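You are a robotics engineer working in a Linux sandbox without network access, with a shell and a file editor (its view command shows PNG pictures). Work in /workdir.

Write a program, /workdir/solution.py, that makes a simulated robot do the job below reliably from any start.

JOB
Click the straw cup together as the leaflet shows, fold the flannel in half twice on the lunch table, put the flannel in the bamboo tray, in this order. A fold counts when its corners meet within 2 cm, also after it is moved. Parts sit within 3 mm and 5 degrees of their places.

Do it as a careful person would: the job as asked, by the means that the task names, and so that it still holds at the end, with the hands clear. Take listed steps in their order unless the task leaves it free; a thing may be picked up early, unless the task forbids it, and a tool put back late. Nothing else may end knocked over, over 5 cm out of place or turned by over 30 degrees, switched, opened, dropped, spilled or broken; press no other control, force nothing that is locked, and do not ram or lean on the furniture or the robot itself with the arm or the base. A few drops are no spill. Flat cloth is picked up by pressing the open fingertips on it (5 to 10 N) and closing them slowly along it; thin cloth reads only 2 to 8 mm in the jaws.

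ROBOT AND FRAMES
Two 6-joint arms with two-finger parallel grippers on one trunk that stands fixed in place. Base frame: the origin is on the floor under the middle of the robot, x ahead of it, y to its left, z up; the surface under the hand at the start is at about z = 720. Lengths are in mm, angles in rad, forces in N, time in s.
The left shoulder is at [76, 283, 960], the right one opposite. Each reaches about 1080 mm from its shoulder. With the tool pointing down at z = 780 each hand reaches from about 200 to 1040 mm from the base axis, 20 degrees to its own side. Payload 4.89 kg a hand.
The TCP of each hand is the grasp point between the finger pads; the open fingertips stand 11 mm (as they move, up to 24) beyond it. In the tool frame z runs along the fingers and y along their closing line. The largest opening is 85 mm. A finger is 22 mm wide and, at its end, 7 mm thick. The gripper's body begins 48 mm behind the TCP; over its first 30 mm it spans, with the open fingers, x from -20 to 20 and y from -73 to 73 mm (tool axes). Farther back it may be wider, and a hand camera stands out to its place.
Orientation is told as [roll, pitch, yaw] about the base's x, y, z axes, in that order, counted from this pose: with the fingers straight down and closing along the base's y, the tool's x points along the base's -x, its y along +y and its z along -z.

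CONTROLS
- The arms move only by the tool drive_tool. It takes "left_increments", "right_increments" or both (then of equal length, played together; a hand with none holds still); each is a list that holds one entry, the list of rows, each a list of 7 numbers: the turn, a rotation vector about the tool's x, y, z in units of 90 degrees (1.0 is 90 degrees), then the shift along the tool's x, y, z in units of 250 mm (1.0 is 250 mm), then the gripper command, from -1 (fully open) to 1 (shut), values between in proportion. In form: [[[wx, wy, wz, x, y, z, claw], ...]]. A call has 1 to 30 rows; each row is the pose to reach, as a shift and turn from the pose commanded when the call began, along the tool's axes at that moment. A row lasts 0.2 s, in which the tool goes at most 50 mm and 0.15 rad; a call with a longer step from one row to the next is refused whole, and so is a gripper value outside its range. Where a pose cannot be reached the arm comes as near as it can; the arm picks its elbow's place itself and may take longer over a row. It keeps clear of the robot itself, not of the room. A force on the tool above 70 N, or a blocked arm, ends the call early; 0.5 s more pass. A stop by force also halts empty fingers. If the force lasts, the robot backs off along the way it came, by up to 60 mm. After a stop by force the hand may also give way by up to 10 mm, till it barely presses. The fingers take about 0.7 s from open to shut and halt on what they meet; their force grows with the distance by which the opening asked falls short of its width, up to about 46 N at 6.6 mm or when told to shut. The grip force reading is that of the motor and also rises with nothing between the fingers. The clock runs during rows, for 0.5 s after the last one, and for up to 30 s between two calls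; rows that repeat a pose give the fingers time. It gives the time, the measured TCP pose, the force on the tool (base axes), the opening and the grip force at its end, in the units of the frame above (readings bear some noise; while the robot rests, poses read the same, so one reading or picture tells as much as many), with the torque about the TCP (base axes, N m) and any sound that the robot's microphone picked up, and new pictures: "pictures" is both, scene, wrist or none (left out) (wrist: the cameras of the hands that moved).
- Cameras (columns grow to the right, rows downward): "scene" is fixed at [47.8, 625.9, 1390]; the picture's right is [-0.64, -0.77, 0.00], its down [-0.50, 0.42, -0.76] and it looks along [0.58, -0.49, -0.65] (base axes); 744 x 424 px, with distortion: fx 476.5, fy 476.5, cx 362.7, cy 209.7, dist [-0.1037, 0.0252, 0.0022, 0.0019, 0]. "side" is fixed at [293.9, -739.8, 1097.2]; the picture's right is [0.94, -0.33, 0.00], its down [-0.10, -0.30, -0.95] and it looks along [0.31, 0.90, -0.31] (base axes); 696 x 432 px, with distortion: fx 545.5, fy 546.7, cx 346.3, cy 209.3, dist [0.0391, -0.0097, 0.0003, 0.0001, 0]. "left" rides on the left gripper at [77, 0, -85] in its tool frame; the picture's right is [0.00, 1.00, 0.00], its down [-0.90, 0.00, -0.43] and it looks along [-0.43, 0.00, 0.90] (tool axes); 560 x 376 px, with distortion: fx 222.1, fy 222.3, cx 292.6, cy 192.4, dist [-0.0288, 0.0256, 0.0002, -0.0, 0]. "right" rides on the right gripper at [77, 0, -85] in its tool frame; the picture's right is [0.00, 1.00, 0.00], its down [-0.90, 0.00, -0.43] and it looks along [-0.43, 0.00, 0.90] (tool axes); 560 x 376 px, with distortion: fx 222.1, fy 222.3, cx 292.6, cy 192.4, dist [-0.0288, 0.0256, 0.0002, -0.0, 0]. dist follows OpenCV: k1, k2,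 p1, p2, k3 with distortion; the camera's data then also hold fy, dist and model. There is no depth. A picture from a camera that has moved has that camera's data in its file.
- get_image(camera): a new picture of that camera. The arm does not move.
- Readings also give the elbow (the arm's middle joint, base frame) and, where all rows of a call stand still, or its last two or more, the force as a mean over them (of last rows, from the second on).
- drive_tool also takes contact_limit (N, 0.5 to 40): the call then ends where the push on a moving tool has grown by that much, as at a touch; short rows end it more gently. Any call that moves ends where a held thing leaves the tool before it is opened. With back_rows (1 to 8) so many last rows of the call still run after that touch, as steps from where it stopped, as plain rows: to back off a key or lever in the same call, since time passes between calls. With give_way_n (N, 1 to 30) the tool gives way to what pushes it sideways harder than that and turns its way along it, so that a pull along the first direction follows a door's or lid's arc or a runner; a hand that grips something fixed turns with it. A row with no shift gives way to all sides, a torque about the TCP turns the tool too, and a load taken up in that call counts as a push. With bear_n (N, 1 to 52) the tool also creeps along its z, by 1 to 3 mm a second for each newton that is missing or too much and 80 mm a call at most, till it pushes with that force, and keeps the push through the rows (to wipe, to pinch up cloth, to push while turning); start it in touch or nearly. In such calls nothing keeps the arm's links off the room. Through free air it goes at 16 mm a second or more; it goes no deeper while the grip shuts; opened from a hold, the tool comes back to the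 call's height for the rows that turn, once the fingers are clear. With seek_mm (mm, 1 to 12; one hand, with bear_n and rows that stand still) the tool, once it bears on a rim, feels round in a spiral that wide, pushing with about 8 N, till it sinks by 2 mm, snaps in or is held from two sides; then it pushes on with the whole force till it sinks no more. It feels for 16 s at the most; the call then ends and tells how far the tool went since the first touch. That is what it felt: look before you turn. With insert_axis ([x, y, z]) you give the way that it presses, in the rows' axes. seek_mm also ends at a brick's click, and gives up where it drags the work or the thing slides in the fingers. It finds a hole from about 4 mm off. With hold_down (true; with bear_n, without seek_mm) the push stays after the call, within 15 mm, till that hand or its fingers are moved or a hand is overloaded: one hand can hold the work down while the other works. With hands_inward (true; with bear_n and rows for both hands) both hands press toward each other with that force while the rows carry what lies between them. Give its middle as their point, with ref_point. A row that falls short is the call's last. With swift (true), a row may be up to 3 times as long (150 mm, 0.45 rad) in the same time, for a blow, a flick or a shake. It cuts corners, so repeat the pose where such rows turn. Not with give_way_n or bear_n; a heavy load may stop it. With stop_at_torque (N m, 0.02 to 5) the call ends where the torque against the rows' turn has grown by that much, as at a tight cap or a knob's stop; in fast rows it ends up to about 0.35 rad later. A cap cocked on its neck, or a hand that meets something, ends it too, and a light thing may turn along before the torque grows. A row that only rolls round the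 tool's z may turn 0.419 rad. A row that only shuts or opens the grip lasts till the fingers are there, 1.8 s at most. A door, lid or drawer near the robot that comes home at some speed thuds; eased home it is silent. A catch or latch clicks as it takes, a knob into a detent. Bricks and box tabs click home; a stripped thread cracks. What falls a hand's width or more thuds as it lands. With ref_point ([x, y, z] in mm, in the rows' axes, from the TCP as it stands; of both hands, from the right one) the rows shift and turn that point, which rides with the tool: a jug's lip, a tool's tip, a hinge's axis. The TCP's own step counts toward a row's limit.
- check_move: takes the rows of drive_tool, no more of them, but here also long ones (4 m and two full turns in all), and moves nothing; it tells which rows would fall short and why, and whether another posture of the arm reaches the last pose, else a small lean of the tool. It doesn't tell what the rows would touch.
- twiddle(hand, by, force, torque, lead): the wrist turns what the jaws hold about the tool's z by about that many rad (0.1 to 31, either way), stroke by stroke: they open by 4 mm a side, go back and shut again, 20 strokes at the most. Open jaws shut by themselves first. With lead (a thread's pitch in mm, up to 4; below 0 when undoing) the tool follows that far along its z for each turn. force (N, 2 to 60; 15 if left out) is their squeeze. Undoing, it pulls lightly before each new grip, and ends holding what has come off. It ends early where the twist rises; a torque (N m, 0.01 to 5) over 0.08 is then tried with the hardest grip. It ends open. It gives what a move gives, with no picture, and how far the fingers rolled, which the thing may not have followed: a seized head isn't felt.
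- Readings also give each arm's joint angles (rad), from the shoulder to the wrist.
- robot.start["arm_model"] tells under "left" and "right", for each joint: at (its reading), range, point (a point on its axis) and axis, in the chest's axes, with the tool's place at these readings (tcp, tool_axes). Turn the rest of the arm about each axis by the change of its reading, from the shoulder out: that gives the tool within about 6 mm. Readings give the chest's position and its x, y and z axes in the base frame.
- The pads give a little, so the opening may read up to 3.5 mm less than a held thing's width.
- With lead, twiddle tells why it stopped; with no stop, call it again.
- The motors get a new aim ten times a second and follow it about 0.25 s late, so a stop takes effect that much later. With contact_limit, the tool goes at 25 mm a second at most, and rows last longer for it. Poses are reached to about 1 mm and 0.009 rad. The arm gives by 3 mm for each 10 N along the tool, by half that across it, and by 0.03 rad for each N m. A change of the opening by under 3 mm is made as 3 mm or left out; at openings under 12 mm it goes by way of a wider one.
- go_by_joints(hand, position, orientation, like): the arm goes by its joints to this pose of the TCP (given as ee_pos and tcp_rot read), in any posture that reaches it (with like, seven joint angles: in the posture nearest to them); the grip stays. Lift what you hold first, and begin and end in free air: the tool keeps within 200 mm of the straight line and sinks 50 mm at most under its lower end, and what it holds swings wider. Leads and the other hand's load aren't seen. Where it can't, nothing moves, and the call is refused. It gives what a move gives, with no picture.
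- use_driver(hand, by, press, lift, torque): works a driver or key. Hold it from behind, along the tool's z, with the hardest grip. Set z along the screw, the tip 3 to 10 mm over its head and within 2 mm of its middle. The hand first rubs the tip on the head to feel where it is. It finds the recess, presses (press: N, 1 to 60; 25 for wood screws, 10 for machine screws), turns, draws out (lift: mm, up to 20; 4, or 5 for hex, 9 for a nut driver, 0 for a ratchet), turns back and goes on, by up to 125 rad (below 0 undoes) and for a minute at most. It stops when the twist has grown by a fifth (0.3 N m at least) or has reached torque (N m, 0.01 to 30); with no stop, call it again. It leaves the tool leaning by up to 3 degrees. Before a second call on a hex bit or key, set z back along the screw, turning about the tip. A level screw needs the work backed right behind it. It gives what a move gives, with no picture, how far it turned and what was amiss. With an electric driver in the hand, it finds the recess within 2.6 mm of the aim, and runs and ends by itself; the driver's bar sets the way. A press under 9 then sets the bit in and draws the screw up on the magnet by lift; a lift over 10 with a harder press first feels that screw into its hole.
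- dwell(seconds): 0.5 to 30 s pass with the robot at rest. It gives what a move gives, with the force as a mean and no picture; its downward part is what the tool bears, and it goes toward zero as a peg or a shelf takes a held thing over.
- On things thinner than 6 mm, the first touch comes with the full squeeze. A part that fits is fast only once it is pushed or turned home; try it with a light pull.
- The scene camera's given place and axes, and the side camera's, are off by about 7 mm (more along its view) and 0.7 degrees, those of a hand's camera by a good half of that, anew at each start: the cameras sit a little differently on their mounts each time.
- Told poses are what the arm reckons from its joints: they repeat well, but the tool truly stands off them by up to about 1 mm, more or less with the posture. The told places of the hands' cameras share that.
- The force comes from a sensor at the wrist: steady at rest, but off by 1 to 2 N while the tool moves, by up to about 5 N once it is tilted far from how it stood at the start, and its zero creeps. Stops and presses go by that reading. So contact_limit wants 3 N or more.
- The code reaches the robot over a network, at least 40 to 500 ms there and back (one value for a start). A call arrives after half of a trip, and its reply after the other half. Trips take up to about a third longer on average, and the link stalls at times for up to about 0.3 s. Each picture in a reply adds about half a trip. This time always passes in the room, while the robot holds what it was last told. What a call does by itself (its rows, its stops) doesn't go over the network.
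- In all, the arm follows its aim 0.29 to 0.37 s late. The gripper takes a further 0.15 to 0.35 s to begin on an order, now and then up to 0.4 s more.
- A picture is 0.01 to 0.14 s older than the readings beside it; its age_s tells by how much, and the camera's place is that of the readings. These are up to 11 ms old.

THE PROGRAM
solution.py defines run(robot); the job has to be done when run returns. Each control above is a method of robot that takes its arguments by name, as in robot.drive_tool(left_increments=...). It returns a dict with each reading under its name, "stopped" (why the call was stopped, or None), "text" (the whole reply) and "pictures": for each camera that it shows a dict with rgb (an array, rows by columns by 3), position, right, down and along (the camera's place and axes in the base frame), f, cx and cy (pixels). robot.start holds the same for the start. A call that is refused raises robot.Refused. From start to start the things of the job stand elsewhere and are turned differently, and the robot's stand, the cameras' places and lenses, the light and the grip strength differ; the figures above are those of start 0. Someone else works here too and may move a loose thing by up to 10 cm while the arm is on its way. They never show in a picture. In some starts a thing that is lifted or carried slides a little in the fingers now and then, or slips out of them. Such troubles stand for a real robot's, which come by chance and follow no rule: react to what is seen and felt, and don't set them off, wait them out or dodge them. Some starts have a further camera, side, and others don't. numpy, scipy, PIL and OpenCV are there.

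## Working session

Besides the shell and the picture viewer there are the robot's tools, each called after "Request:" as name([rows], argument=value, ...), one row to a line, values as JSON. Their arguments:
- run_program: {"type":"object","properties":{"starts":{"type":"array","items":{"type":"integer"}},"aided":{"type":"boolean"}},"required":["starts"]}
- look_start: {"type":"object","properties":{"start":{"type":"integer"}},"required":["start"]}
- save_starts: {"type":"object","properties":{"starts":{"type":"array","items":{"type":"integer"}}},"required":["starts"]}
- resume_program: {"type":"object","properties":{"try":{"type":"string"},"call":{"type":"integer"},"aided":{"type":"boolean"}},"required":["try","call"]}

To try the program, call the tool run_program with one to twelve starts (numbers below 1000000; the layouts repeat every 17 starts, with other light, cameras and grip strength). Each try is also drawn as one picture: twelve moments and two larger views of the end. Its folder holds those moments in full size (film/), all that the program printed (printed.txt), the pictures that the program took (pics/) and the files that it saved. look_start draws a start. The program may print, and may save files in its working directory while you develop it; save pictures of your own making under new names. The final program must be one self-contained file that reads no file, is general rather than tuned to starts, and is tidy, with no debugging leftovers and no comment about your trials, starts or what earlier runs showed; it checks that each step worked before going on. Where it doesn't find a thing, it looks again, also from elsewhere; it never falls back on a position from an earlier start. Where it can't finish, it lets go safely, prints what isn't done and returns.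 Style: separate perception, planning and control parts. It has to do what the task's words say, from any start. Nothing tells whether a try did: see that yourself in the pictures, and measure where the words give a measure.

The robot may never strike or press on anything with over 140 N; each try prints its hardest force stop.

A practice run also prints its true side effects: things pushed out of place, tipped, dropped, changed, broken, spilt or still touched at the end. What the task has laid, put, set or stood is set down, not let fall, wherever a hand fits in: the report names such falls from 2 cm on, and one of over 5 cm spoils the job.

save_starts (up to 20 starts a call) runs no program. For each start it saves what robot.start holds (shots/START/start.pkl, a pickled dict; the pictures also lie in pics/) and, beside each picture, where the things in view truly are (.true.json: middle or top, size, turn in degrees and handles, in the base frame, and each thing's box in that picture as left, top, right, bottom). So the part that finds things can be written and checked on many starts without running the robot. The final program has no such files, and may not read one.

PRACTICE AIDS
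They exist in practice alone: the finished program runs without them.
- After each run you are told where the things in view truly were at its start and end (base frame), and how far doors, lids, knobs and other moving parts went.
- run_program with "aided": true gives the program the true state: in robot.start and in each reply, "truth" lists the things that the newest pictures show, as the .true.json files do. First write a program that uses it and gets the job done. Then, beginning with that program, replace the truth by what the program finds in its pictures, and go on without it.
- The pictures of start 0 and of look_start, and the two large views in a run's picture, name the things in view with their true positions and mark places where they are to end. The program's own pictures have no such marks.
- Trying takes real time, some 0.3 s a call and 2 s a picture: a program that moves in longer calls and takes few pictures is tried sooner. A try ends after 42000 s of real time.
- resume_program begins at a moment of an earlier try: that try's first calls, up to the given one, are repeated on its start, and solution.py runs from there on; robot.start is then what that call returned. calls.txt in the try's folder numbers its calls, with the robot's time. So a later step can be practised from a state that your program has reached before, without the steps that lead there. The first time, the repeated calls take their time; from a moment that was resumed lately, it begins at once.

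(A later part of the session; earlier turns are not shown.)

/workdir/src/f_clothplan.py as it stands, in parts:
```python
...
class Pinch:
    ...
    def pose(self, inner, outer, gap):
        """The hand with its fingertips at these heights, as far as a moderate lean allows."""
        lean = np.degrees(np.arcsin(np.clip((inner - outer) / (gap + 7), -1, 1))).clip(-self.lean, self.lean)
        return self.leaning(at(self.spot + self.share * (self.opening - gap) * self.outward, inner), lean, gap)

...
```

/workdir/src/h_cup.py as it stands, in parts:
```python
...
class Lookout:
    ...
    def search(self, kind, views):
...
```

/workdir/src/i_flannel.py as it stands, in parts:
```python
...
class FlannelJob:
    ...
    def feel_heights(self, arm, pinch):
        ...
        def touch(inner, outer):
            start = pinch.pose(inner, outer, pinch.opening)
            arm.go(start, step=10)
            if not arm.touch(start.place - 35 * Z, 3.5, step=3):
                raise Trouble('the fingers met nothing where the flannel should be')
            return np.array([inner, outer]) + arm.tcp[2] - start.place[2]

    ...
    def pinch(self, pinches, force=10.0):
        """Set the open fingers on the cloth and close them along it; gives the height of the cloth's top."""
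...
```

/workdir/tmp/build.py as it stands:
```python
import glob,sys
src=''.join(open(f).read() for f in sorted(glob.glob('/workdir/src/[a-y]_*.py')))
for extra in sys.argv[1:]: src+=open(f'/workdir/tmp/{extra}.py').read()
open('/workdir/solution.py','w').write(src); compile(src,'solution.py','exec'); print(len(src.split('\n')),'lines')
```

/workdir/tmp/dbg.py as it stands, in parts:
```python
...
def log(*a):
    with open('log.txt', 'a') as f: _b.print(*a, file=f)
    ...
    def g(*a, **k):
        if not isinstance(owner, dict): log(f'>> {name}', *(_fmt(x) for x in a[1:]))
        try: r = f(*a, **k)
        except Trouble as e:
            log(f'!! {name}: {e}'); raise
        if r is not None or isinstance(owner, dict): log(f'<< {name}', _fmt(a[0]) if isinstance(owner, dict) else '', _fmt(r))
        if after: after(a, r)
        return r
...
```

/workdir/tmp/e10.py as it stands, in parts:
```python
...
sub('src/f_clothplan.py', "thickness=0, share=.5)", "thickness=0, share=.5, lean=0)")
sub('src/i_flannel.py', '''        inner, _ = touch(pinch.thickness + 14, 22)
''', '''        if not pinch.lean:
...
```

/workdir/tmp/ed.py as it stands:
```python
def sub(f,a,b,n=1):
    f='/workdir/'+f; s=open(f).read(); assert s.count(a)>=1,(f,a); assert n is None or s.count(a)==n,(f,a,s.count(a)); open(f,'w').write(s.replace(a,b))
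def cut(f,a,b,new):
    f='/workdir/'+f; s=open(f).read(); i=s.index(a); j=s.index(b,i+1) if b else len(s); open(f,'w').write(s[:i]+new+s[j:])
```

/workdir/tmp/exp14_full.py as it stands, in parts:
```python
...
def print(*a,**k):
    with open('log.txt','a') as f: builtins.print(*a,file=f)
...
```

```bash
cd /workdir && sed -n 40,80p tmp/mock.py | cut -c1-260; python3 tmp/build.py dbg && python3 tmp/mock.py 3 2>&1 | tail -5; awk '/>> fold_once/{p=1} p' /tmp/log.txt | cut -c1-120 | head -40
```

```text
S.View=lambda shot,cam,th,tcp,ax,gap: types.SimpleNamespace(tcp=tcp,tool_axes=ax)
S.search=lambda k,v,al,last=None: W[k]
S.fit=lambda G,v,reaches=None,calibrate=False:[W[g.body.kind] for g in G]
S.agreement=lambda *a:.8; S.fit_in_hand=lambda h,v:h
S.handle_heading=lambda h,v: tr('holder')['yaw'] if h.foot[1]>O[1]-300 else 90
O=np.array(tr('lunch')['top']); S.find_table_edge=lambda v:O[0]-405
def rect(c,y,sd): return Rectangle(np.array(c,float),y,np.array([c+a*sd[0]/2*towards(y)+b*sd[1]/2*towards(y+90) for a,b in((1,1),(-1,1),(-1,-1),(1,-1))]))
S.find_rectangle=lambda v,sd,n,sp: rect(at(tr('bamboo')['centre'],18),tr('bamboo')['yaw']%90,sd) if sd[0]==sd[1] else rect(at(tr('board')['centre'],8),(tr('board')['yaw']+90)%180,sd)
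def poly(C):
    C=np.array(C,float); B=np.vstack([a+np.outer(np.arange(0,1,1/distance(a,b)),b-a) for a,b in zip(C,np.roll(C,-1,0))]); return Patch(np.c_[B,0*B[:,0]],True)
def ff(v,e,level=3):
    fn=[f.function for f in __import__('inspect').stack()]; o=O[:2]
    if 'put_in_tray' in fn:
        ff.n+=1
        if ff.n>1: return poly(rect(at(tr('bamboo')['centre'],0),tr('bamboo')['yaw'],(150,150)).corners[:,:2])
    if 'put_in_tray' in fn or 'fold_again' in fn: return poly(o+[[-305,105],[-305,-45],[-160,-45],[-160,105]])
    if 'fold_once' in fn: return poly(o+[[-305,105],[-305,-195],[-160,-195],[-160,105]])
    if 'corners_to_lift' in fn: return poly(o+[[-214,80],[-360,-50],[-280,-120],[-66,-136],[-80,-60]])
    if v.tool_axes is not None and ff.m==0: ff.m=1; return poly(o+[[-189,201],[-262,27],[-170,30],[21,126]])
    return poly(o+[[-301,84],[-265,-206],[13,-181],[-13,101]])
ff.n=ff.m=0; S.find_flannel=ff
SC=[]; _i=Scene.__init__
def i2(x): _i(x); SC.append(x)
Scene.__init__=i2
R=Robot(); S.run(R); print(s,'time',round(R.t),'calls',R.calls,'pics',R.pics,{k.name:W[k].foot.round().tolist() for k in (HOLDER,MOUTHPIECE,COVER)})
1989 lines
3 time 436 calls 180 pics 53 {'holder': [545.0, -478.0, 7.0], 'mouthpiece': [545.0, -478.0, 120.0], 'cover': [545.0, -478.0, 90.0]}
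>> fold_once
>> pinch .
   337.2 l n16 [693.4, 104.5, 44.1] > [693.4, 104.5, 44.1] y-83 l0 F[0.0, 0.0, 0.0] g76.0/0.0  
   337.2 r n16 [719.8, -105.8, 44.1] > [719.8, -105.7, 44.1] y97 l0 F[0.0, 0.0, 0.0] g76.0/0.2  
>> feel_heights left .
   338.4 l n2 [693.4, 104.5, 30.1] > [693.4, 104.5, 30.1] y-83 l0 F[0.0, 0.0, 0.0] g76.0/0.0  
   341.6 l n12 [693.4, 104.5, -4.9] > [693.4, 104.5, 4.1] y-83 l0 F[0.0, 0.0, 0.0] g76.0/0.0 3.5 touch 
<< feel_heights  [-10.0, -10.0]
>> feel_heights right .
   342.8 r n2 [719.8, -105.8, 30.1] > [719.8, -105.7, 30.1] y97 l0 F[0.0, 0.0, 0.0] g76.0/0.2  
   346.0 r n12 [719.8, -105.8, -4.9] > [719.8, -105.7, 4.1] y97 l0 F[0.0, 0.0, 0.0] g76.0/0.2 3.5 touch 
<< feel_heights  [-10.0, -10.0]
   349.4 l n13 [693.4, 104.5, 11.3] > [693.5, 104.6, 11.3] y-83 l0 F[0.0, 0.0, 0.0] g5.0/0.0  
   349.4 r n13 [719.8, -105.8, 11.3] > [719.7, -105.8, 11.3] y97 l0 F[0.0, 0.0, 0.0] g5.0/0.2  
   350.6 l n2 [693.4, 104.5, 26.3] > [693.5, 104.6, 26.3] y-83 l0 F[0.0, 0.0, 0.0] g5.0/0.0  
   350.6 r n2 [719.8, -105.8, 26.3] > [719.7, -105.8, 26.3] y97 l0 F[0.0, 0.0, 0.0] g5.0/0.2  
<< pinch  -10.02
   356.8 l n27 [678.5, 116.7, 49.4] > [678.5, 116.7, 49.4] y-90 l35 F[0.0, 0.0, 0.0] g5.0/0.0  
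   356.8 r n27 [678.7, -95.2, 49.4] > [678.7, -95.2, 49.4] y90 l35 F[0.0, 0.0, 0.0] g5.0/0.2  
   359.6 l n10 [695.7, 116.7, 134.0] > [695.7, 116.7, 134.0] y-90 l0 F[0.0, 0.0, 0.0] g36.0/0.0  
   359.6 r n10 [695.9, -95.2, 134.0] > [695.9, -95.2, 134.0] y90 l0 F[0.0, 0.0, 0.0] g36.0/0.2  
>> observe right [610.0, 10.8, 0.0] 7 330
   363.4 l n15 [645.0, 330.8, 250.0] > [645.0, 330.8, 250.0] y0 l0 F[0.0, 0.0, 0.0] g85.0/0.0  
   367.4 r n16 [674.4, 10.8, 235.1] > [674.4, 10.7, 235.1] y0 l8 F[0.0, 0.0, 0.0] g85.0/0.2 wrist  
<< observe  Patch(whole True area 0.510 c [618.0, 5.0] hd 0.0 sides [300.0, 145.0, 300.0, 145.0] rag 0 corners [[545.0, 
>> fold_again
   370.2 r n10 [645.0, -309.2, 250.0] > [645.0, -309.3, 250.0] y0 l0 F[0.0, 0.0, 0.0] g85.0/0.2  
>> pinch . 11
   373.8 l n14 [595.0, -123.0, 56.2] > [595.0, -123.0, 56.2] y0 l0 F[0.0, 0.0, 0.0] g62.0/0.0  
>> feel_heights left .
   375.0 l n2 [595.0, -123.0, 40.2] > [595.0, -123.0, 40.2] y0 l0 F[0.0, 0.0, 0.0] g62.0/0.0  
   378.2 l n12 [595.0, -123.0, 5.2] > [595.0, -123.0, 14.2] y0 l0 F[0.0, 0.0, 0.0] g62.0/0.0 3.5 touch 
   379.4 l n2 [595.0, -125.0, 24.3] > [595.0, -125.0, 24.3] y0 l7 F[0.0, 0.0, 0.0] g62.0/0.0  
   382.6 l n12 [595.0, -125.0, -10.7] > [595.0, -125.0, -1.7] y0 l7 F[0.0, 0.0, 0.0] g62.0/0.0 3.5 touch 
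<< feel_heights  (-3.99, -31.97)
   385.6 l n11 [595.0, -100.9, 15.4] > [595.0, -100.8, 15.3] y-0 l7 F[0.0, 0.0, 0.0] g5.0/0.0  
   386.8 l n2 [595.0, -100.9, 30.4] > [595.0, -100.8, 30.3] y-0 l7 F[0.0, 0.0, 0.0] g5.0/0.0  
<< pinch  -3.99
   391.4 l n19 [595.0, 125.3, 38.3] > [595.0, 125.3, 38.3] y-0 l60 F[0.0, 0.0, 0.0] g5.0/0.0  
   395.4 l n16 [595.0, 173.8, 161.7] > [595.0, 173.8, 161.7] y0 l60 F[0.0, 0.0, 0.0] g75.0/0.0  
```

```bash
cd /workdir && cat > tmp/e11.py <<'E'
from ed import *
sub('src/i_flannel.py', "start = pinch.pose(inner, outer, pinch.opening)", "start = replace(pinch, lean=30).pose(inner, outer, pinch.opening)")
E
cd tmp && python3 e11.py && cd .. && python3 tmp/build.py dbg nocup var
```

```text
2012 lines
```

Request:
run_program(starts=[34,36,37,38,39,40,41,42,26,44,46,49], aided=true)

```text
start 34: the program ran to its end; ended at 288 s after 89 calls; force stops 0; side effects: none; picture: runs/020_start34/film.png
truly, at the start (base frame, mm): two-handled cup holder middle [649.0, -45.0, 756.0], turned -11.0 degrees; white cup liner middle [646.0, -169.0, 773.0], turned -93.0 degrees; purple name band middle [639.0, -264.0, 735.0], turned -93.0 degrees; blue straw middle [644.0, -342.0, 790.0], turned -93.0 degrees; yellow cup lid middle [556.0, -168.0, 742.0], turned -93.0 degrees; pink mouthpiece middle [548.0, -252.0, 743.0], turned -93.0 degrees; green straw cover middle [549.0, -322.0, 762.0], turned -93.0 degrees; flannel middle [595.0, 195.0, 738.0], its own corners [[499.0, 207.0, 723.0], [582.0, 133.0, 723.0], [771.0, 226.0, 723.0], [561.0, 301.0, 725.0]], 38% lying open; lunch table top [750.0, 100.0, 720.0], turned 180.0 degrees; cloth tray top [519.0, 421.0, 725.0], turned -70.0 degrees; cup parts board middle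 [598.0, -245.0, 742.0], turned -93.0 degrees; bamboo tray middle [519.0, 421.0, 729.0], turned -70.0 degrees; straw cup leaflet middle [914.0, 163.0, 853.0], turned -75.0 degrees
truly, at the end (base frame, mm): two-handled cup holder middle [447.0, -423.0, 756.0], turned -90.0 degrees; white cup liner middle [646.0, -169.0, 773.0], turned -93.0 degrees; purple name band middle [639.0, -264.0, 735.0], turned -93.0 degrees; blue straw middle [644.0, -342.0, 790.0], turned -93.0 degrees; yellow cup lid middle [556.0, -168.0, 742.0], turned -93.0 degrees; pink mouthpiece middle [548.0, -252.0, 743.0], turned -93.0 degrees; green straw cover middle [549.0, -322.0, 762.0], turned -93.0 degrees; flannel middle [520.0, 409.0, 738.0], its own corners [[571.0, 485.0, 731.0], [545.0, 496.0, 731.0], [549.0, 498.0, 736.0], [552.0, 493.0, 728.0]], 27% lying open; lunch table top [750.0, 100.0, 720.0], turned 180.0 degrees; cloth tray top [519.0, 421.0, 725.0], turned -70.0 degrees; bamboo tray middle [519.0, 421.0, 729.0], turned -70.0 degrees; cup parts board middle [598.0, -245.0, 742.0], turned -93.0 degrees; straw cup leaflet middle [914.0, 163.0, 853.0], turned -75.0 degrees

start 36: the program ran to its end; ended at 465 s after 170 calls; force stops 0; side effects: none; picture: runs/020_start36/film.png
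truly, at the start (base frame, mm): two-handled cup holder middle [623.0, -55.0, 756.0], turned -2.0 degrees; white cup liner middle [590.0, -217.0, 773.0], turned -90.0 degrees; purple name band middle [587.0, -313.0, 735.0], turned -90.0 degrees; blue straw middle [595.0, -390.0, 790.0], turned -90.0 degrees; yellow cup lid middle [500.0, -220.0, 742.0], turned -90.0 degrees; pink mouthpiece middle [495.0, -305.0, 743.0], turned -90.0 degrees; green straw cover middle [500.0, -375.0, 762.0], turned -90.0 degrees; flannel middle [545.0, 143.0, 740.0], its own corners [[450.0, 157.0, 723.0], [532.0, 83.0, 723.0], [719.0, 176.0, 723.0], [507.0, 241.0, 757.0]], 35% lying open; lunch table top [700.0, 50.0, 720.0], turned 180.0 degrees; cloth tray top [563.0, 322.0, 725.0], turned -93.0 degrees; cup parts board middle [545.0, -295.0, 742.0], turned -90.0 degrees; bamboo tray middle [563.0, 322.0, 729.0], turned -93.0 degrees; straw cup leaflet middle [868.0, 147.0, 853.0], turned -104.0 degrees
truly, at the end (base frame, mm): two-handled cup holder middle [396.0, -471.0, 756.0], turned -90.0 degrees; white cup liner middle [594.0, -241.0, 773.0], turned -92.0 degrees; purple name band middle [587.0, -314.0, 735.0], turned -90.0 degrees; blue straw middle [595.0, -391.0, 790.0], turned -90.0 degrees; yellow cup lid middle [500.0, -221.0, 742.0], turned -90.0 degrees; pink mouthpiece middle [495.0, -306.0, 743.0], turned -90.0 degrees; green straw cover middle [500.0, -376.0, 762.0], turned -90.0 degrees; flannel middle [593.0, -1.0, 726.0], its own corners [[553.0, 158.0, 725.0], [538.0, -134.0, 730.0], [523.0, -156.0, 729.0], [521.0, 121.0, 723.0]], 56% lying open; lunch table top [700.0, 50.0, 720.0], turned 180.0 degrees; cloth tray top [563.0, 322.0, 725.0], turned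 -93.0 degrees; bamboo tray middle [563.0, 322.0, 729.0], turned -93.0 degrees; straw cup leaflet middle [868.0, 147.0, 853.0], turned -104.0 degrees; cup parts board middle [545.0, -296.0, 742.0], turned -90.0 degrees
Not done: fold the flannel twice (the flannel does not lie flat).
Not done: put the flannel in the tray.

start 37: the program ran to its end; ended at 340 s after 115 calls; force stops 0; side effects: cloth tray was pushed out of place; picture: runs/020_start37/film.png
truly, at the start (base frame, mm): two-handled cup holder middle [764.0, -62.0, 756.0], turned -139.0 degrees; white cup liner middle [761.0, -222.0, 773.0], turned -95.0 degrees; purple name band middle [750.0, -317.0, 735.0], turned -95.0 degrees; blue straw middle [752.0, -395.0, 790.0], turned -95.0 degrees; yellow cup lid middle [671.0, -218.0, 742.0], turned -95.0 degrees; pink mouthpiece middle [659.0, -302.0, 743.0], turned -95.0 degrees; green straw cover middle [658.0, -372.0, 762.0], turned -95.0 degrees; flannel middle [695.0, 145.0, 738.0], its own corners [[599.0, 157.0, 723.0], [682.0, 83.0, 723.0], [871.0, 176.0, 723.0], [661.0, 251.0, 725.0]], 38% lying open; lunch table top [850.0, 50.0, 720.0], turned 180.0 degrees; cloth tray top [612.0, 354.0, 725.0], turned -65.0 degrees; bamboo tray middle [612.0, 354.0, 729.0], turned -65.0 degrees; cup parts board middle [710.0, -296.0, 742.0], turned -95.0 degrees
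truly, at the end (base frame, mm): two-handled cup holder middle [547.0, -477.0, 756.0], turned -90.0 degrees; white cup liner middle [761.0, -222.0, 773.0], turned -95.0 degrees; purple name band middle [750.0, -317.0, 735.0], turned -95.0 degrees; blue straw middle [752.0, -395.0, 790.0], turned -95.0 degrees; yellow cup lid middle [671.0, -218.0, 742.0], turned -95.0 degrees; pink mouthpiece middle [659.0, -302.0, 743.0], turned -95.0 degrees; green straw cover middle [658.0, -372.0, 762.0], turned -95.0 degrees; flannel middle [591.0, 235.0, 739.0], its own corners [[634.0, 345.0, 728.0], [616.0, 333.0, 734.0], [604.0, 342.0, 742.0], [537.0, 176.0, 730.0]], 28% lying open; lunch table top [850.0, 50.0, 720.0], turned 180.0 degrees; cloth tray top [591.0, 236.0, 725.0], turned -69.0 degrees; bamboo tray middle [591.0, 236.0, 729.0], turned -69.0 degrees; cup parts board middle [710.0, -296.0, 742.0], turned -95.0 degrees
Not done: put the flannel in the tray (the flannel is not between the fingers).

start 38: the program ran to its end; ended at 255 s after 87 calls; force stops 0; side effects: none; picture: runs/020_start38/film.png
truly, at the start (base frame, mm): two-handled cup holder middle [733.0, -114.0, 756.0], turned 162.0 degrees; white cup liner middle [740.0, -267.0, 773.0], turned -90.0 degrees; purple name band middle [737.0, -363.0, 735.0], turned -90.0 degrees; blue straw middle [745.0, -440.0, 790.0], turned -90.0 degrees; yellow cup lid middle [650.0, -270.0, 742.0], turned -90.0 degrees; pink mouthpiece middle [586.0, -273.0, 728.0], turned -20.0 degrees; green straw cover middle [650.0, -425.0, 762.0], turned -90.0 degrees; flannel middle [695.0, 95.0, 738.0], its own corners [[599.0, 107.0, 723.0], [682.0, 33.0, 723.0], [871.0, 127.0, 723.0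], [661.0, 202.0, 725.0]], 38% lying open; lunch table top [850.0, 0.0, 720.0], turned -180.0 degrees; cloth tray top [611.0, 342.0, 725.0], turned -60.0 degrees; cup parts board middle [695.0, -345.0, 742.0], turned -90.0 degrees; bamboo tray middle [611.0, 342.0, 729.0], turned -60.0 degrees
truly, at the end (base frame, mm): two-handled cup holder middle [545.0, -520.0, 756.0], turned 90.0 degrees; white cup liner middle [740.0, -267.0, 773.0], turned -90.0 degrees; purple name band middle [737.0, -363.0, 735.0], turned -90.0 degrees; blue straw middle [745.0, -440.0, 790.0], turned -90.0 degrees; yellow cup lid middle [650.0, -270.0, 742.0], turned -90.0 degrees; pink mouthpiece middle [586.0, -273.0, 728.0], turned -20.0 degrees; green straw cover middle [650.0, -425.0, 762.0], turned -90.0 degrees; flannel middle [601.0, 341.0, 738.0], its own corners [[654.0, 420.0, 733.0], [594.0, 403.0, 745.0], [603.0, 440.0, 730.0], [642.0, 438.0, 728.0]], 29% lying open; lunch table top [850.0, 0.0, 720.0], turned -180.0 degrees; cloth tray top [611.0, 342.0, 725.0], turned -60.0 degrees; bamboo tray middle [611.0, 342.0, 729.0], turned -60.0 degrees; cup parts board middle [695.0, -345.0, 742.0], turned -90.0 degrees

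start 39: the program ran to its end; ended at 373 s after 107 calls; force stops 0; side effects: none; picture: runs/020_start39/film.png
truly, at the start (base frame, mm): two-handled cup holder middle [703.0, -32.0, 756.0], turned 85.0 degrees; white cup liner middle [746.0, -168.0, 773.0], turned -94.0 degrees; purple name band middle [736.0, -263.0, 735.0], turned -94.0 degrees; blue straw middle [739.0, -341.0, 790.0], turned -94.0 degrees; yellow cup lid middle [656.0, -165.0, 742.0], turned -94.0 degrees; pink mouthpiece middle [645.0, -249.0, 743.0], turned -94.0 degrees; green straw cover middle [645.0, -319.0, 762.0], turned -94.0 degrees; flannel middle [696.0, 194.0, 739.0], its own corners [[600.0, 207.0, 723.0], [682.0, 133.0, 723.0], [871.0, 224.0, 723.0], [663.0, 288.0, 757.0]], 36% lying open; lunch table top [850.0, 100.0, 720.0], turned 180.0 degrees; cloth tray top [705.0, 381.0, 725.0], turned -86.0 degrees; cup parts board middle [696.0, -243.0, 742.0], turned -94.0 degrees; bamboo tray middle [705.0, 381.0, 729.0], turned -86.0 degrees
truly, at the end (base frame, mm): two-handled cup holder middle [547.0, -419.0, 756.0], turned 90.0 degrees; white cup liner middle [746.0, -168.0, 773.0], turned -94.0 degrees; purple name band middle [736.0, -263.0, 735.0], turned -94.0 degrees; blue straw middle [739.0, -341.0, 790.0], turned -94.0 degrees; yellow cup lid middle [656.0, -165.0, 742.0], turned -94.0 degrees; pink mouthpiece middle [645.0, -249.0, 743.0], turned -94.0 degrees; green straw cover middle [645.0, -319.0, 762.0], turned -94.0 degrees; flannel middle [714.0, 375.0, 737.0], its own corners [[776.0, 444.0, 728.0], [775.0, 446.0, 734.0], [759.0, 454.0, 742.0], [758.0, 452.0, 728.0]], 28% lying open; lunch table top [850.0, 100.0, 720.0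], turned 180.0 degrees; cloth tray top [706.0, 383.0, 725.0], turned -86.0 degrees; bamboo tray middle [706.0, 383.0, 729.0], turned -86.0 degrees; cup parts board middle [696.0, -243.0, 742.0], turned -94.0 degrees; straw cup leaflet middle [1005.0, 68.0, 853.0], turned -102.0 degrees

start 40: the program ran to its end; ended at 262 s after 86 calls; force stops 0; side effects: none; picture: runs/020_start40/film.png
truly, at the start (base frame, mm): two-handled cup holder middle [713.0, -18.0, 756.0], turned 83.0 degrees; white cup liner middle [745.0, -168.0, 773.0], turned -84.0 degrees; purple name band middle [751.0, -263.0, 735.0], turned -84.0 degrees; blue straw middle [767.0, -339.0, 790.0], turned -84.0 degrees; yellow cup lid middle [656.0, -179.0, 742.0], turned -84.0 degrees; pink mouthpiece middle [577.0, -191.0, 728.0], turned -60.0 degrees; green straw cover middle [671.0, -334.0, 762.0], turned -84.0 degrees; flannel middle [695.0, 195.0, 738.0], its own corners [[599.0, 207.0, 723.0], [682.0, 133.0, 723.0], [871.0, 226.0, 723.0], [665.0, 300.0, 724.0]], 37% lying open; lunch table top [850.0, 100.0, 720.0], turned 180.0 degrees; cloth tray top [651.0, 406.0, 725.0], turned -83.0 degrees; bamboo tray middle [651.0, 406.0, 729.0], turned -83.0 degrees; cup parts board middle [708.0, -250.0, 742.0], turned -84.0 degrees
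truly, at the end (base frame, mm): two-handled cup holder middle [547.0, -432.0, 756.0], turned 90.0 degrees; white cup liner middle [745.0, -168.0, 773.0], turned -84.0 degrees; purple name band middle [751.0, -263.0, 735.0], turned -84.0 degrees; blue straw middle [767.0, -339.0, 790.0], turned -84.0 degrees; yellow cup lid middle [656.0, -179.0, 742.0], turned -84.0 degrees; pink mouthpiece middle [577.0, -191.0, 728.0], turned -60.0 degrees; green straw cover middle [671.0, -334.0, 762.0], turned -84.0 degrees; flannel middle [641.0, 393.0, 738.0], its own corners [[713.0, 448.0, 733.0], [713.0, 444.0, 747.0], [694.0, 467.0, 734.0], [707.0, 472.0, 728.0]], 28% lying open; lunch table top [850.0, 100.0, 720.0], turned 180.0 degrees; cloth tray top [651.0, 406.0, 725.0], turned -83.0 degrees; bamboo tray middle [651.0, 406.0, 729.0], turned -83.0 degrees; cup parts board middle [708.0, -250.0, 742.0], turned -84.0 degrees; straw cup leaflet middle [1029.0, 120.0, 853.0], turned -104.0 degrees

start 41: the program ran to its end; ended at 481 s after 158 calls; force stops 0; side effects: none; picture: runs/020_start41/film.png
truly, at the start (base frame, mm): two-handled cup holder middle [690.0, -163.0, 756.0], turned 174.0 degrees; white cup liner middle [690.0, -317.0, 773.0], turned -90.0 degrees; purple name band middle [731.0, -418.0, 734.0], turned -90.0 degrees; blue straw middle [695.0, -490.0, 790.0], turned -90.0 degrees; yellow cup lid middle [600.0, -320.0, 742.0], turned -90.0 degrees; pink mouthpiece middle [755.0, -325.0, 728.0], turned -67.0 degrees; green straw cover middle [600.0, -475.0, 762.0], turned -90.0 degrees; flannel middle [646.0, 39.0, 741.0], its own corners [[523.0, 43.0, 729.0], [632.0, -13.0, 723.0], [795.0, 11.0, 724.0], [627.0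, 156.0, 728.0]], 34% lying open; lunch table top [800.0, -50.0, 720.0], turned -180.0 degrees; cloth tray top [647.0, 211.0, 725.0], turned -78.0 degrees; bamboo tray middle [647.0, 211.0, 729.0], turned -78.0 degrees; cup parts board middle [645.0, -395.0, 742.0], turned -90.0 degrees
truly, at the end (base frame, mm): two-handled cup holder middle [497.0, -573.0, 756.0], turned 90.0 degrees; white cup liner middle [696.0, -336.0, 773.0], turned -93.0 degrees; purple name band middle [732.0, -419.0, 734.0], turned -90.0 degrees; blue straw middle [696.0, -491.0, 790.0], turned -90.0 degrees; yellow cup lid middle [600.0, -321.0, 742.0], turned -90.0 degrees; pink mouthpiece middle [755.0, -325.0, 728.0], turned -67.0 degrees; green straw cover middle [601.0, -476.0, 762.0], turned -90.0 degrees; flannel middle [643.0, 220.0, 738.0], its own corners [[710.0, 292.0, 728.0], [687.0, 304.0, 736.0], [696.0, 296.0, 751.0], [687.0, 300.0, 728.0]], 27% lying open; lunch table top [800.0, -50.0, 720.0], turned -180.0 degrees; cloth tray top [650.0, 223.0, 725.0], turned -79.0 degrees; bamboo tray middle [650.0, 223.0, 729.0], turned -79.0 degrees; cup parts board middle [645.0, -396.0, 742.0], turned -90.0 degrees; straw cup leaflet middle [975.0, -120.0, 853.0], turned -103.0 degrees

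start 42: the program ran to its end; ended at 484 s after 171 calls; force stops 0; side effects: none; picture: runs/020_start42/film.png
truly, at the start (base frame, mm): two-handled cup holder middle [749.0, 29.0, 756.0], turned -30.0 degrees; white cup liner middle [738.0, -119.0, 773.0], turned -91.0 degrees; purple name band middle [734.0, -215.0, 735.0], turned -91.0 degrees; blue straw middle [742.0, -292.0, 790.0], turned -91.0 degrees; yellow cup lid middle [648.0, -121.0, 742.0], turned -91.0 degrees; pink mouthpiece middle [642.0, -206.0, 743.0], turned -91.0 degrees; green straw cover middle [647.0, -276.0, 762.0], turned -91.0 degrees; flannel middle [696.0, 244.0, 739.0], its own corners [[599.0, 256.0, 723.0], [682.0, 183.0, 723.0], [871.0, 275.0, 723.0], [661.0, 351.0, 725.0]], 38% lying open; lunch table top [850.0, 150.0, 720.0], turned 180.0 degrees; cloth tray top [711.0, 452.0, 725.0], turned -101.0 degrees; cup parts board middle [693.0, -196.0, 742.0], turned -91.0 degrees; bamboo tray middle [711.0, 452.0, 729.0], turned -101.0 degrees
truly, at the end (base frame, mm): two-handled cup holder middle [546.0, -375.0, 756.0], turned -90.0 degrees; white cup liner middle [738.0, -119.0, 773.0], turned -91.0 degrees; purple name band middle [734.0, -215.0, 735.0], turned -91.0 degrees; blue straw middle [742.0, -292.0, 790.0], turned -91.0 degrees; yellow cup lid middle [648.0, -121.0, 742.0], turned -91.0 degrees; pink mouthpiece middle [642.0, -206.0, 743.0], turned -91.0 degrees; green straw cover middle [647.0, -276.0, 762.0], turned -91.0 degrees; flannel middle [625.0, 110.0, 731.0], its own corners [[565.0, 110.0, 723.0], [680.0, -23.0, 723.0], [779.0, 86.0, 723.0], [616.0, 240.0, 728.0]], 47% lying open; lunch table top [850.0, 150.0, 720.0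], turned 180.0 degrees; cloth tray top [711.0, 452.0, 725.0], turned -101.0 degrees; cup parts board middle [693.0, -196.0, 742.0], turned -91.0 degrees; straw cup leaflet middle [1020.0, 261.0, 853.0], turned -108.0 degrees; bamboo tray middle [711.0, 452.0, 729.0], turned -101.0 degrees

start 26: the program ran to its end; ended at 254 s after 87 calls; force stops 0; side effects: none; picture: runs/020_start26/film.png
truly, at the start (base frame, mm): two-handled cup holder middle [707.0, -201.0, 756.0], turned -3.0 degrees; white cup liner middle [687.0, -318.0, 773.0], turned -92.0 degrees; purple name band middle [681.0, -414.0, 735.0], turned -92.0 degrees; blue straw middle [686.0, -491.0, 790.0], turned -92.0 degrees; yellow cup lid middle [597.0, -318.0, 742.0], turned -92.0 degrees; pink mouthpiece middle [589.0, -403.0, 743.0], turned -92.0 degrees; green straw cover middle [592.0, -473.0, 762.0], turned -92.0 degrees; flannel middle [645.0, 45.0, 738.0], its own corners [[549.0, 57.0, 723.0], [632.0, -17.0, 723.0], [821.0, 76.0, 723.0], [611.0, 151.0, 725.0]], 38% lying open; lunch table top [800.0, -50.0, 720.0], turned 180.0 degrees; cloth tray top [546.0, 285.0, 725.0], turned -93.0 degrees; cup parts board middle [639.0, -394.0, 742.0], turned -92.0 degrees; bamboo tray middle [546.0, 285.0, 729.0], turned -93.0 degrees
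truly, at the end (base frame, mm): two-handled cup holder middle [497.0, -568.0, 756.0], turned -90.0 degrees; white cup liner middle [687.0, -318.0, 773.0], turned -92.0 degrees; purple name band middle [681.0, -414.0, 735.0], turned -92.0 degrees; blue straw middle [686.0, -491.0, 790.0], turned -92.0 degrees; yellow cup lid middle [597.0, -318.0, 742.0], turned -92.0 degrees; pink mouthpiece middle [589.0, -403.0, 743.0], turned -92.0 degrees; green straw cover middle [592.0, -473.0, 762.0], turned -92.0 degrees; flannel middle [533.0, 280.0, 737.0], its own corners [[495.0, 358.0, 733.0], [481.0, 364.0, 731.0], [477.0, 357.0, 742.0], [475.0, 349.0, 728.0]], 27% lying open; lunch table top [800.0, -50.0, 720.0], turned 180.0 degrees; cloth tray top [546.0, 285.0, 725.0], turned -93.0 degrees; bamboo tray middle [546.0, 285.0, 729.0], turned -93.0 degrees; cup parts board middle [639.0, -394.0, 742.0], turned -92.0 degrees

start 44: the program ran to its end; ended at 298 s after 90 calls; force stops 0; side effects: none; picture: runs/020_start44/film.png
truly, at the start (base frame, mm): two-handled cup holder middle [752.0, -77.0, 756.0], turned -5.0 degrees; white cup liner middle [800.0, -220.0, 769.0], turned 107.0 degrees; purple name band middle [737.0, -313.0, 735.0], turned -90.0 degrees; blue straw middle [745.0, -390.0, 790.0], turned -90.0 degrees; yellow cup lid middle [650.0, -220.0, 742.0], turned -90.0 degrees; pink mouthpiece middle [645.0, -305.0, 743.0], turned -90.0 degrees; green straw cover middle [650.0, -375.0, 762.0], turned -90.0 degrees; flannel middle [695.0, 145.0, 739.0], its own corners [[599.0, 156.0, 723.0], [682.0, 83.0, 723.0], [870.0, 173.0, 723.0], [658.0, 243.0, 744.0]], 37% lying open; lunch table top [850.0, 50.0, 720.0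], turned 180.0 degrees; cloth tray top [637.0, 355.0, 725.0], turned -103.0 degrees; bamboo tray middle [637.0, 355.0, 729.0], turned -103.0 degrees; cup parts board middle [695.0, -295.0, 742.0], turned -90.0 degrees
truly, at the end (base frame, mm): two-handled cup holder middle [546.0, -470.0, 756.0], turned -90.0 degrees; white cup liner middle [800.0, -220.0, 769.0], turned 107.0 degrees; purple name band middle [737.0, -313.0, 735.0], turned -90.0 degrees; blue straw middle [745.0, -390.0, 790.0], turned -90.0 degrees; yellow cup lid middle [650.0, -220.0, 742.0], turned -90.0 degrees; pink mouthpiece middle [645.0, -305.0, 743.0], turned -90.0 degrees; green straw cover middle [650.0, -375.0, 762.0], turned -90.0 degrees; flannel middle [637.0, 351.0, 740.0], its own corners [[629.0, 429.0, 733.0], [614.0, 437.0, 730.0], [594.0, 430.0, 733.0], [593.0, 435.0, 728.0]], 26% lying open; lunch table top [850.0, 50.0, 720.0], turned 180.0 degrees; cloth tray top [637.0, 355.0, 725.0], turned -103.0 degrees; bamboo tray middle [637.0, 355.0, 729.0], turned -103.0 degrees; cup parts board middle [695.0, -295.0, 742.0], turned -90.0 degrees; straw cup leaflet middle [1033.0, 112.0, 853.0], turned -80.0 degrees

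start 46: the program ran to its end; ended at 395 s after 138 calls; force stops 0; side effects: cloth tray was pushed out of place; picture: runs/020_start46/film.png
truly, at the start (base frame, mm): two-handled cup holder middle [682.0, 9.0, 756.0], turned -168.0 degrees; white cup liner middle [690.0, -117.0, 773.0], turned -90.0 degrees; purple name band middle [687.0, -213.0, 735.0], turned -90.0 degrees; blue straw middle [695.0, -290.0, 790.0], turned -90.0 degrees; yellow cup lid middle [600.0, -120.0, 742.0], turned -90.0 degrees; pink mouthpiece middle [595.0, -205.0, 743.0], turned -90.0 degrees; green straw cover middle [600.0, -275.0, 762.0], turned -90.0 degrees; flannel middle [645.0, 245.0, 740.0], its own corners [[550.0, 258.0, 723.0], [632.0, 183.0, 723.0], [820.0, 278.0, 723.0], [613.0, 352.0, 741.0]], 37% lying open; lunch table top [800.0, 150.0, 720.0], turned 180.0 degrees; cloth tray top [576.0, 444.0, 725.0], turned -111.0 degrees; cup parts board middle [645.0, -195.0, 742.0], turned -90.0 degrees; bamboo tray middle [576.0, 444.0, 729.0], turned -111.0 degrees; straw cup leaflet middle [982.0, 232.0, 853.0], turned -81.0 degrees
truly, at the end (base frame, mm): two-handled cup holder middle [496.0, -370.0, 756.0], turned -90.0 degrees; white cup liner middle [690.0, -117.0, 773.0], turned -90.0 degrees; purple name band middle [687.0, -213.0, 735.0], turned -90.0 degrees; blue straw middle [695.0, -290.0, 790.0], turned -90.0 degrees; yellow cup lid middle [600.0, -120.0, 742.0], turned -90.0 degrees; pink mouthpiece middle [595.0, -205.0, 743.0], turned -90.0 degrees; green straw cover middle [600.0, -275.0, 762.0], turned -90.0 degrees; flannel middle [623.0, 332.0, 739.0], its own corners [[597.0, 444.0, 728.0], [589.0, 422.0, 734.0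], [594.0, 424.0, 740.0], [536.0, 330.0, 728.0]], 30% lying open; lunch table top [800.0, 150.0, 720.0], turned 180.0 degrees; cloth tray top [630.0, 341.0, 725.0], turned -117.0 degrees; bamboo tray middle [630.0, 341.0, 729.0], turned -117.0 degrees; cup parts board middle [645.0, -195.0, 742.0], turned -90.0 degrees
Not done: put the flannel in the tray (the flannel is not between the fingers).

start 49: the program ran to its end; ended at 277 s after 87 calls; force stops 0; side effects: none; picture: runs/020_start49/film.png
truly, at the start (base frame, mm): two-handled cup holder middle [709.0, -54.0, 756.0], turned 176.0 degrees; white cup liner middle [690.0, -167.0, 773.0], turned -90.0 degrees; purple name band middle [687.0, -263.0, 735.0], turned -90.0 degrees; blue straw middle [695.0, -340.0, 790.0], turned -90.0 degrees; yellow cup lid middle [600.0, -170.0, 742.0], turned -90.0 degrees; pink mouthpiece middle [595.0, -255.0, 743.0], turned -90.0 degrees; green straw cover middle [600.0, -325.0, 762.0], turned -90.0 degrees; flannel middle [645.0, 195.0, 739.0], its own corners [[550.0, 207.0, 723.0], [632.0, 133.0, 723.0], [819.0, 223.0, 723.0], [607.0, 297.0, 740.0]], 36% lying open; lunch table top [800.0, 100.0, 720.0], turned 180.0 degrees; cloth tray top [599.0, 415.0, 725.0], turned -111.0 degrees; cup parts board middle [645.0, -245.0, 742.0], turned -90.0 degrees; bamboo tray middle [599.0, 415.0, 729.0], turned -111.0 degrees; straw cup leaflet middle [974.0, 219.0, 853.0], turned -77.0 degrees
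truly, at the end (base frame, mm): two-handled cup holder middle [498.0, -422.0, 756.0], turned 90.0 degrees; white cup liner middle [690.0, -167.0, 773.0], turned -90.0 degrees; purple name band middle [687.0, -263.0, 735.0], turned -90.0 degrees; blue straw middle [695.0, -340.0, 790.0], turned -90.0 degrees; yellow cup lid middle [600.0, -170.0, 742.0], turned -90.0 degrees; pink mouthpiece middle [595.0, -255.0, 743.0], turned -90.0 degrees; green straw cover middle [600.0, -325.0, 762.0], turned -90.0 degrees; flannel middle [599.0, 408.0, 738.0], its own corners [[577.0, 493.0, 734.0], [590.0, 505.0, 740.0], [554.0, 493.0, 728.0], [571.0, 500.0, 728.0]], 28% lying open; lunch table top [800.0, 100.0, 720.0], turned 180.0 degrees; cloth tray top [599.0, 415.0, 725.0], turned -111.0 degrees; bamboo tray middle [599.0, 415.0, 729.0], turned -111.0 degrees; cup parts board middle [645.0, -245.0, 742.0], turned -90.0 degrees; straw cup leaflet middle [974.0, 219.0, 853.0], turned -77.0 degrees
```

```bash
cd /workdir; cat > tmp/fs2.py <<'E'
import sys,glob,re,numpy as np
for d in sorted(glob.glob(f'/workdir/runs/{sys.argv[1]}_start*')):
    L=open(d+'/log.txt').read().split('\n'); out=[]; stage=None; prev=''; var=''
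    for l in L:
        if l.startswith('VAR'): var=re.sub(r"[{}' ]|FIRST_FOLD_|CORNER_","",l[4:])
        m=re.match(r'>> (spread|fold_once|fold_again|put_in_tray)',l)
        if m: stage=m[1]; out.append('\n   '+stage[:6]+':'); first=True
        if not stage: continue
        if l.startswith('<< feel'): out.append('f'+'/'.join(f'{float(x):.0f}' for x in re.findall(r'-?\d+\.\d+',l)))
        if l.startswith('<< pinch'): out.append('g'+re.search(r' g([\d.]+)/',prev)[1])
        if l.startswith('!! ') and not l.startswith('!! pinch'): out.append('!!'+l.split(':')[-1][-22:])
        if re.match(r'   [\d.]+ [lr] n',l): prev=l
        if l.startswith('<< observe'): obs=l
        if l.startswith('   CLOTH seen'):
            C=np.array(eval(re.search(r'\[\[.*?\]\]',l)[0])); top=re.search(r'top ([\d.]+)',l)[1]; op=re.search(r'open ([\d.]+)',l)[1]
            sides=re.search(r'sides (\[.*?\]) rag (\d+)',obs); s=str([int(x) for x in eval(sides[1])]).replace(' ','')+'r'+sides[2]
            if stage=='spread': out.append(f'({op} t{top[:-2]}'+(f' {s}' if float(op)>.8 else '')+')')
            elif stage=='fold_once': out.append(f'g{C[3,0]-C[0,0]:.0f},{C[2,0]-C[1,0]:.0f} s{C[0,1]-C[3,1]:.0f},{C[1,1]-C[2,1]:.0f} t{top[:-2]} {s}')
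            elif stage=='put_in_tray' and first: first=False
            else:
                c=np.array(eval(re.search(r' c (\[.*?\])',l)[1])); n=C[:,:2].mean(0)-c; a=np.arctan2(n[1],n[0])-np.radians(135)
                D=(C[[0,1,2],:2]-C[3,:2])@np.array([[np.cos(a),-np.sin(a)],[np.sin(a),np.cos(a)]])*[-1,1]
                out.append(f"MAX {l.split('max ')[1]} {str(D.round().astype(int).tolist()).replace(' ','')} z{str(C[[3,0,1,2],2].astype(int).tolist()).replace(' ','')} t{top[:-2]} {s}")
    print(d.split('/')[-1],var,' '.join(out))
E
python3 tmp/fs2.py 020
```

```text
020_start26 9LINE:140,SKEW:0,FLAP:52 
   spread: (0.38 t55) (0.42 t51) f5/0 g4.1 f4/-0 g6.5 (1.0 t12 [295,297,298,300]r9) 
   fold_o: f5/5 f5/5 g5.6 g-21,1 s16,12 t21 [308,144,298,146]r19 
   fold_a: f7/-0 g7.1 MAX 25 [[-19,16],[-6,17],[-5,6]] z[3,8,11,18] t38 [161,149,144,146]r8 
   put_in: f14/-1 g8.8 MAX 22 [[-18,13],[-3,16],[0,8]] z[8,13,11,22] t38 [163,154,157,144]r11
020_start34 0LINE:140,SKEW:0,FLAP:52 
   spread: (0.38 t55) (0.4 t51) f5/0 g3.7 f4/-1 g7.0 (0.99 t11 [294,296,298,295]r9) 
   fold_o: f4/4 f4/4 g6.3 g-19,5 s18,32 t23 [311,144,296,145]r19 
   fold_a: f6/-0 g7.0 MAX 26 [[-19,18],[-3,2],[-4,4]] z[3,8,10,16] t41 [155,158,135,146]r13 
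   put_in: f13/-1 g10.0 MAX 28 [[-15,14],[5,-5],[6,-1]] z[8,11,11,16] t50 [154,136,158,160]r19
020_start36 2LINE:135,SKEW:0,FLAP:52 
   spread: (0.35 t54) (0.4 t50) f7/-1 g5.7 f4/-0 g4.8 (1.0 t11 [294,296,294,298]r6) 
   fold_o: f4/4 f4/4 g7.1 g-56,-27 s18,17 t22 [292,158,304,169]r12 !! not lie on each other 
   spread: (0.57 t22) f6/-1 g6.7 f7/-0 g4.8 (0.57 t21) !!nnel does not lie flat 
   spread: (0.57 t21) (0.56 t21) f7/2 g7.6 f7/-0 g5.2 (0.56 t21) !!nnel does not lie flat 
   spread: (0.56 t21) (0.56 t21) f6/7 g6.3 f7/-0 g6.3 (0.56 t20) !!nnel does not lie flat 
   spread: (0.56 t20) (0.5 t31) f7/-1 g8.0 f7/-0 g6.3 (0.56 t21) !!nnel does not lie flat
020_start37 3LINE:140,SKEW:6,FLAP:44 
   spread: (0.38 t55) (0.42 t50) f5/-0 g2.7 f4/-1 g5.6 (1.0 t11 [294,296,296,297]r6) 
   fold_o: f4/4 f4/4 g6.0 g22,-10 s52,29 t27 [310,147,296,143]r11 
   fold_a: f7/-0 g6.8 MAX 57 [[28,50],[20,35],[28,31]] z[3,10,20,41] t42 [158,163,147,155]r9 
   put_in: f14/-1 g9.5 MAX 192 [[68,180],[69,156],[81,152]] z[10,8,14,23] t47 [163,133,155,201]r17 f28/11 !!ot between the fingers 
   put_in: f28/14 !!ot between the fingers
020_start38 4LINE:140,SKEW:-6,FLAP:44 
   spread: (0.38 t55) (0.42 t51) f5/-0 g4.0 f4/-0 g5.9 (0.98 t12 [294,298,296,293]r13) 
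   fold_o: f5/5 f5/5 g6.3 g-29,-10 s-1,45 t34 [296,141,294,167]r11 
   fold_a: f11/0 g5.0 MAX 60 [[-29,-3],[-6,-58],[13,-40]] z[3,10,10,5] t35 [156,161,142,128]r25 
   put_in: f15/-1 g9.2 MAX 62 [[-22,1],[-6,-59],[21,-33]] z[8,13,25,10] t40 [158,140,147,160]r11
020_start39 5LINE:140,SKEW:0,FLAP:52 
   spread: (0.36 t55) (0.39 t52) f4/-0 g3.6 f4/-0 g7.2 (1.0 t13 [296,296,295,297]r9) 
   fold_o: f5/5 f4/4 g5.6 g-17,-5 s21,8 t21 [299,144,299,144]r12 
   fold_a: f7/-0 g6.8 MAX 24 [[-15,19],[-13,19],[-6,4]] z[4,7,13,20] t37 [160,151,143,153]r12 
   put_in: f13/-1 g10.4 MAX 20 [[-11,16],[-9,16],[2,1]] z[8,8,14,22] t45 [156,150,157,165]r18
020_start40 6LINE:135,SKEW:0,FLAP:52 
   spread: (0.37 t55) (0.41 t49) f3/-1 g4.1 f3/-1 g6.4 (0.99 t12 [294,297,296,299]r11) 
   fold_o: f3/3 f4/4 g7.1 g-28,-26 s3,3 t25 [297,156,301,160]r10 
   fold_a: f6/-2 g9.9 MAX 33 [[-26,6],[-33,3],[-7,-9]] z[3,9,27,13] t43 [146,164,154,154]r14 
   put_in: f18/-2 g9.7 MAX 30 [[-24,6],[-28,6],[-5,-13]] z[8,13,27,14] t46 [160,155,158,153]r14
020_start41 7LINE:140,SKEW:6,FLAP:44 
   spread: (0.34 t56) (0.36 t52) f9/-0 g4.4 f4/-0 g5.5 (0.85 t21 [251,294,245,294]r12) !!nnel does not lie flat 
   spread: (0.85 t21 [252,297,245,294]r14) f8/-0 g4.0 f4/-0 g6.1 (0.94 t29 [309,297,245,305]r15) !!nnel does not lie flat 
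   spread: (0.94 t29 [311,299,247,307]r15) f7/-1 g4.4 f4/-0 g5.5 (0.95 t27 [312,300,246,300]r17) !!nnel does not lie flat 
   spread: (0.95 t27 [314,302,248,302]r17) f7/-1 g4.4 f4/-0 g6.1 (1.0 t11 [299,291,290,304]r8) 
   fold_o: f4/4 f5/5 g6.8 g-14,13 s27,32 t22 [322,147,299,140]r15 
   fold_a: f7/1 g6.8 MAX 31 [[-13,28],[0,6],[-10,11]] z[3,4,12,28] t40 [159,159,148,142]r14 
   put_in: f14/-1 g8.7 MAX 26 [[-12,21],[4,1],[-6,8]] z[8,8,16,31] t44 [159,152,148,156]r15
020_start42 8LINE:140,SKEW:-6,FLAP:44 
   spread: (0.38 t55) (0.4 t50) f4/-1 g3.6 f4/-0 g6.5 (1.0 t16 [294,296,293,299]r6) 
   fold_o: f4/4 f4/4 g6.5 g5,27 s3,40 t41 [301,126,291,150]r11 
   fold_a: f7/-0 g6.5 MAX 27 [[4,2],[10,-24],[18,-20]] z[3,16,19,71] t71 [144,120,141,162]r11 !! not lie on each other 
   spread: (0.25 t71) (0.27 t49) (0.26 t58) f15/-0 g11.5 f14/-1 g6.7 (0.28 t38) !!nnel does not lie flat 
   spread: (0.28 t38) (0.28 t37) f9/-1 g3.1 f14/-0 g8.4 (0.39 t47) !!nnel does not lie flat 
   spread: (0.39 t47) (0.4 t46) f4/-1 g3.1 f10/-0 g4.8 (0.47 t42) !!nnel does not lie flat 
   spread: (0.47 t42) !!!! CAP
020_start44 10LINE:135,SKEW:0,FLAP:52 
   spread: (0.37 t55) (0.41 t52) f4/0 g3.6 f4/-1 g5.0 (1.0 t10 [294,294,295,299]r8) 
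   fold_o: f4/4 f5/5 g7.2 g-29,-18 s12,19 t24 [303,143,300,165]r14 
   fold_a: f7/-1 g6.8 MAX 31 [[-28,12],[-22,13],[-1,0]] z[6,8,14,15] t46 [158,155,148,151]r15 
   put_in: f14/-1 g10.1 MAX 36 [[-35,10],[-18,11],[-3,-4]] z[8,13,10,13] t42 [161,157,150,144]r15
020_start46 12LINE:140,SKEW:6,FLAP:44 
   spread: (0.37 t55) (0.41 t52) f4/-0 g3.8 f4/-0 g5.2 (1.0 t10 [294,294,296,296]r8) 
   fold_o: f4/4 f4/4 g7.3 g-6,10 s25,20 t24 [319,156,300,135]r21 
   fold_a: f7/-0 g6.6 MAX 28 [[-4,28],[-7,8],[-17,7]] z[3,4,13,21] t41 [160,151,159,135]r14 
   put_in: f17/-1 g10.1 MAX 128 [[-33,123],[-30,101],[-35,101]] z[8,8,14,22] t45 [222,171,137,128]r30 f27/14 !!ot between the fingers 
   put_in: f28/13 !!ot between the fingers
020_start49 15LINE:140,SKEW:-6,FLAP:44 
   spread: (0.36 t55) (0.41 t51) f3/-2 g3.2 f4/-0 g4.4 (0.99 t11 [294,298,297,293]r10) 
   fold_o: f4/4 f3/3 g6.4 g-18,-20 s-5,16 t40 [292,150,297,150]r8 
   fold_a: f7/-0 g9.6 MAX 42 [[-18,-4],[-32,4],[2,-21]] z[3,10,15,10] t54 [159,158,148,149]r11 
   put_in: f14/-1 g9.6 MAX 38 [[-9,-3],[-14,14],[12,-14]] z[8,14,20,8] t38 [168,162,162,151]r20
```

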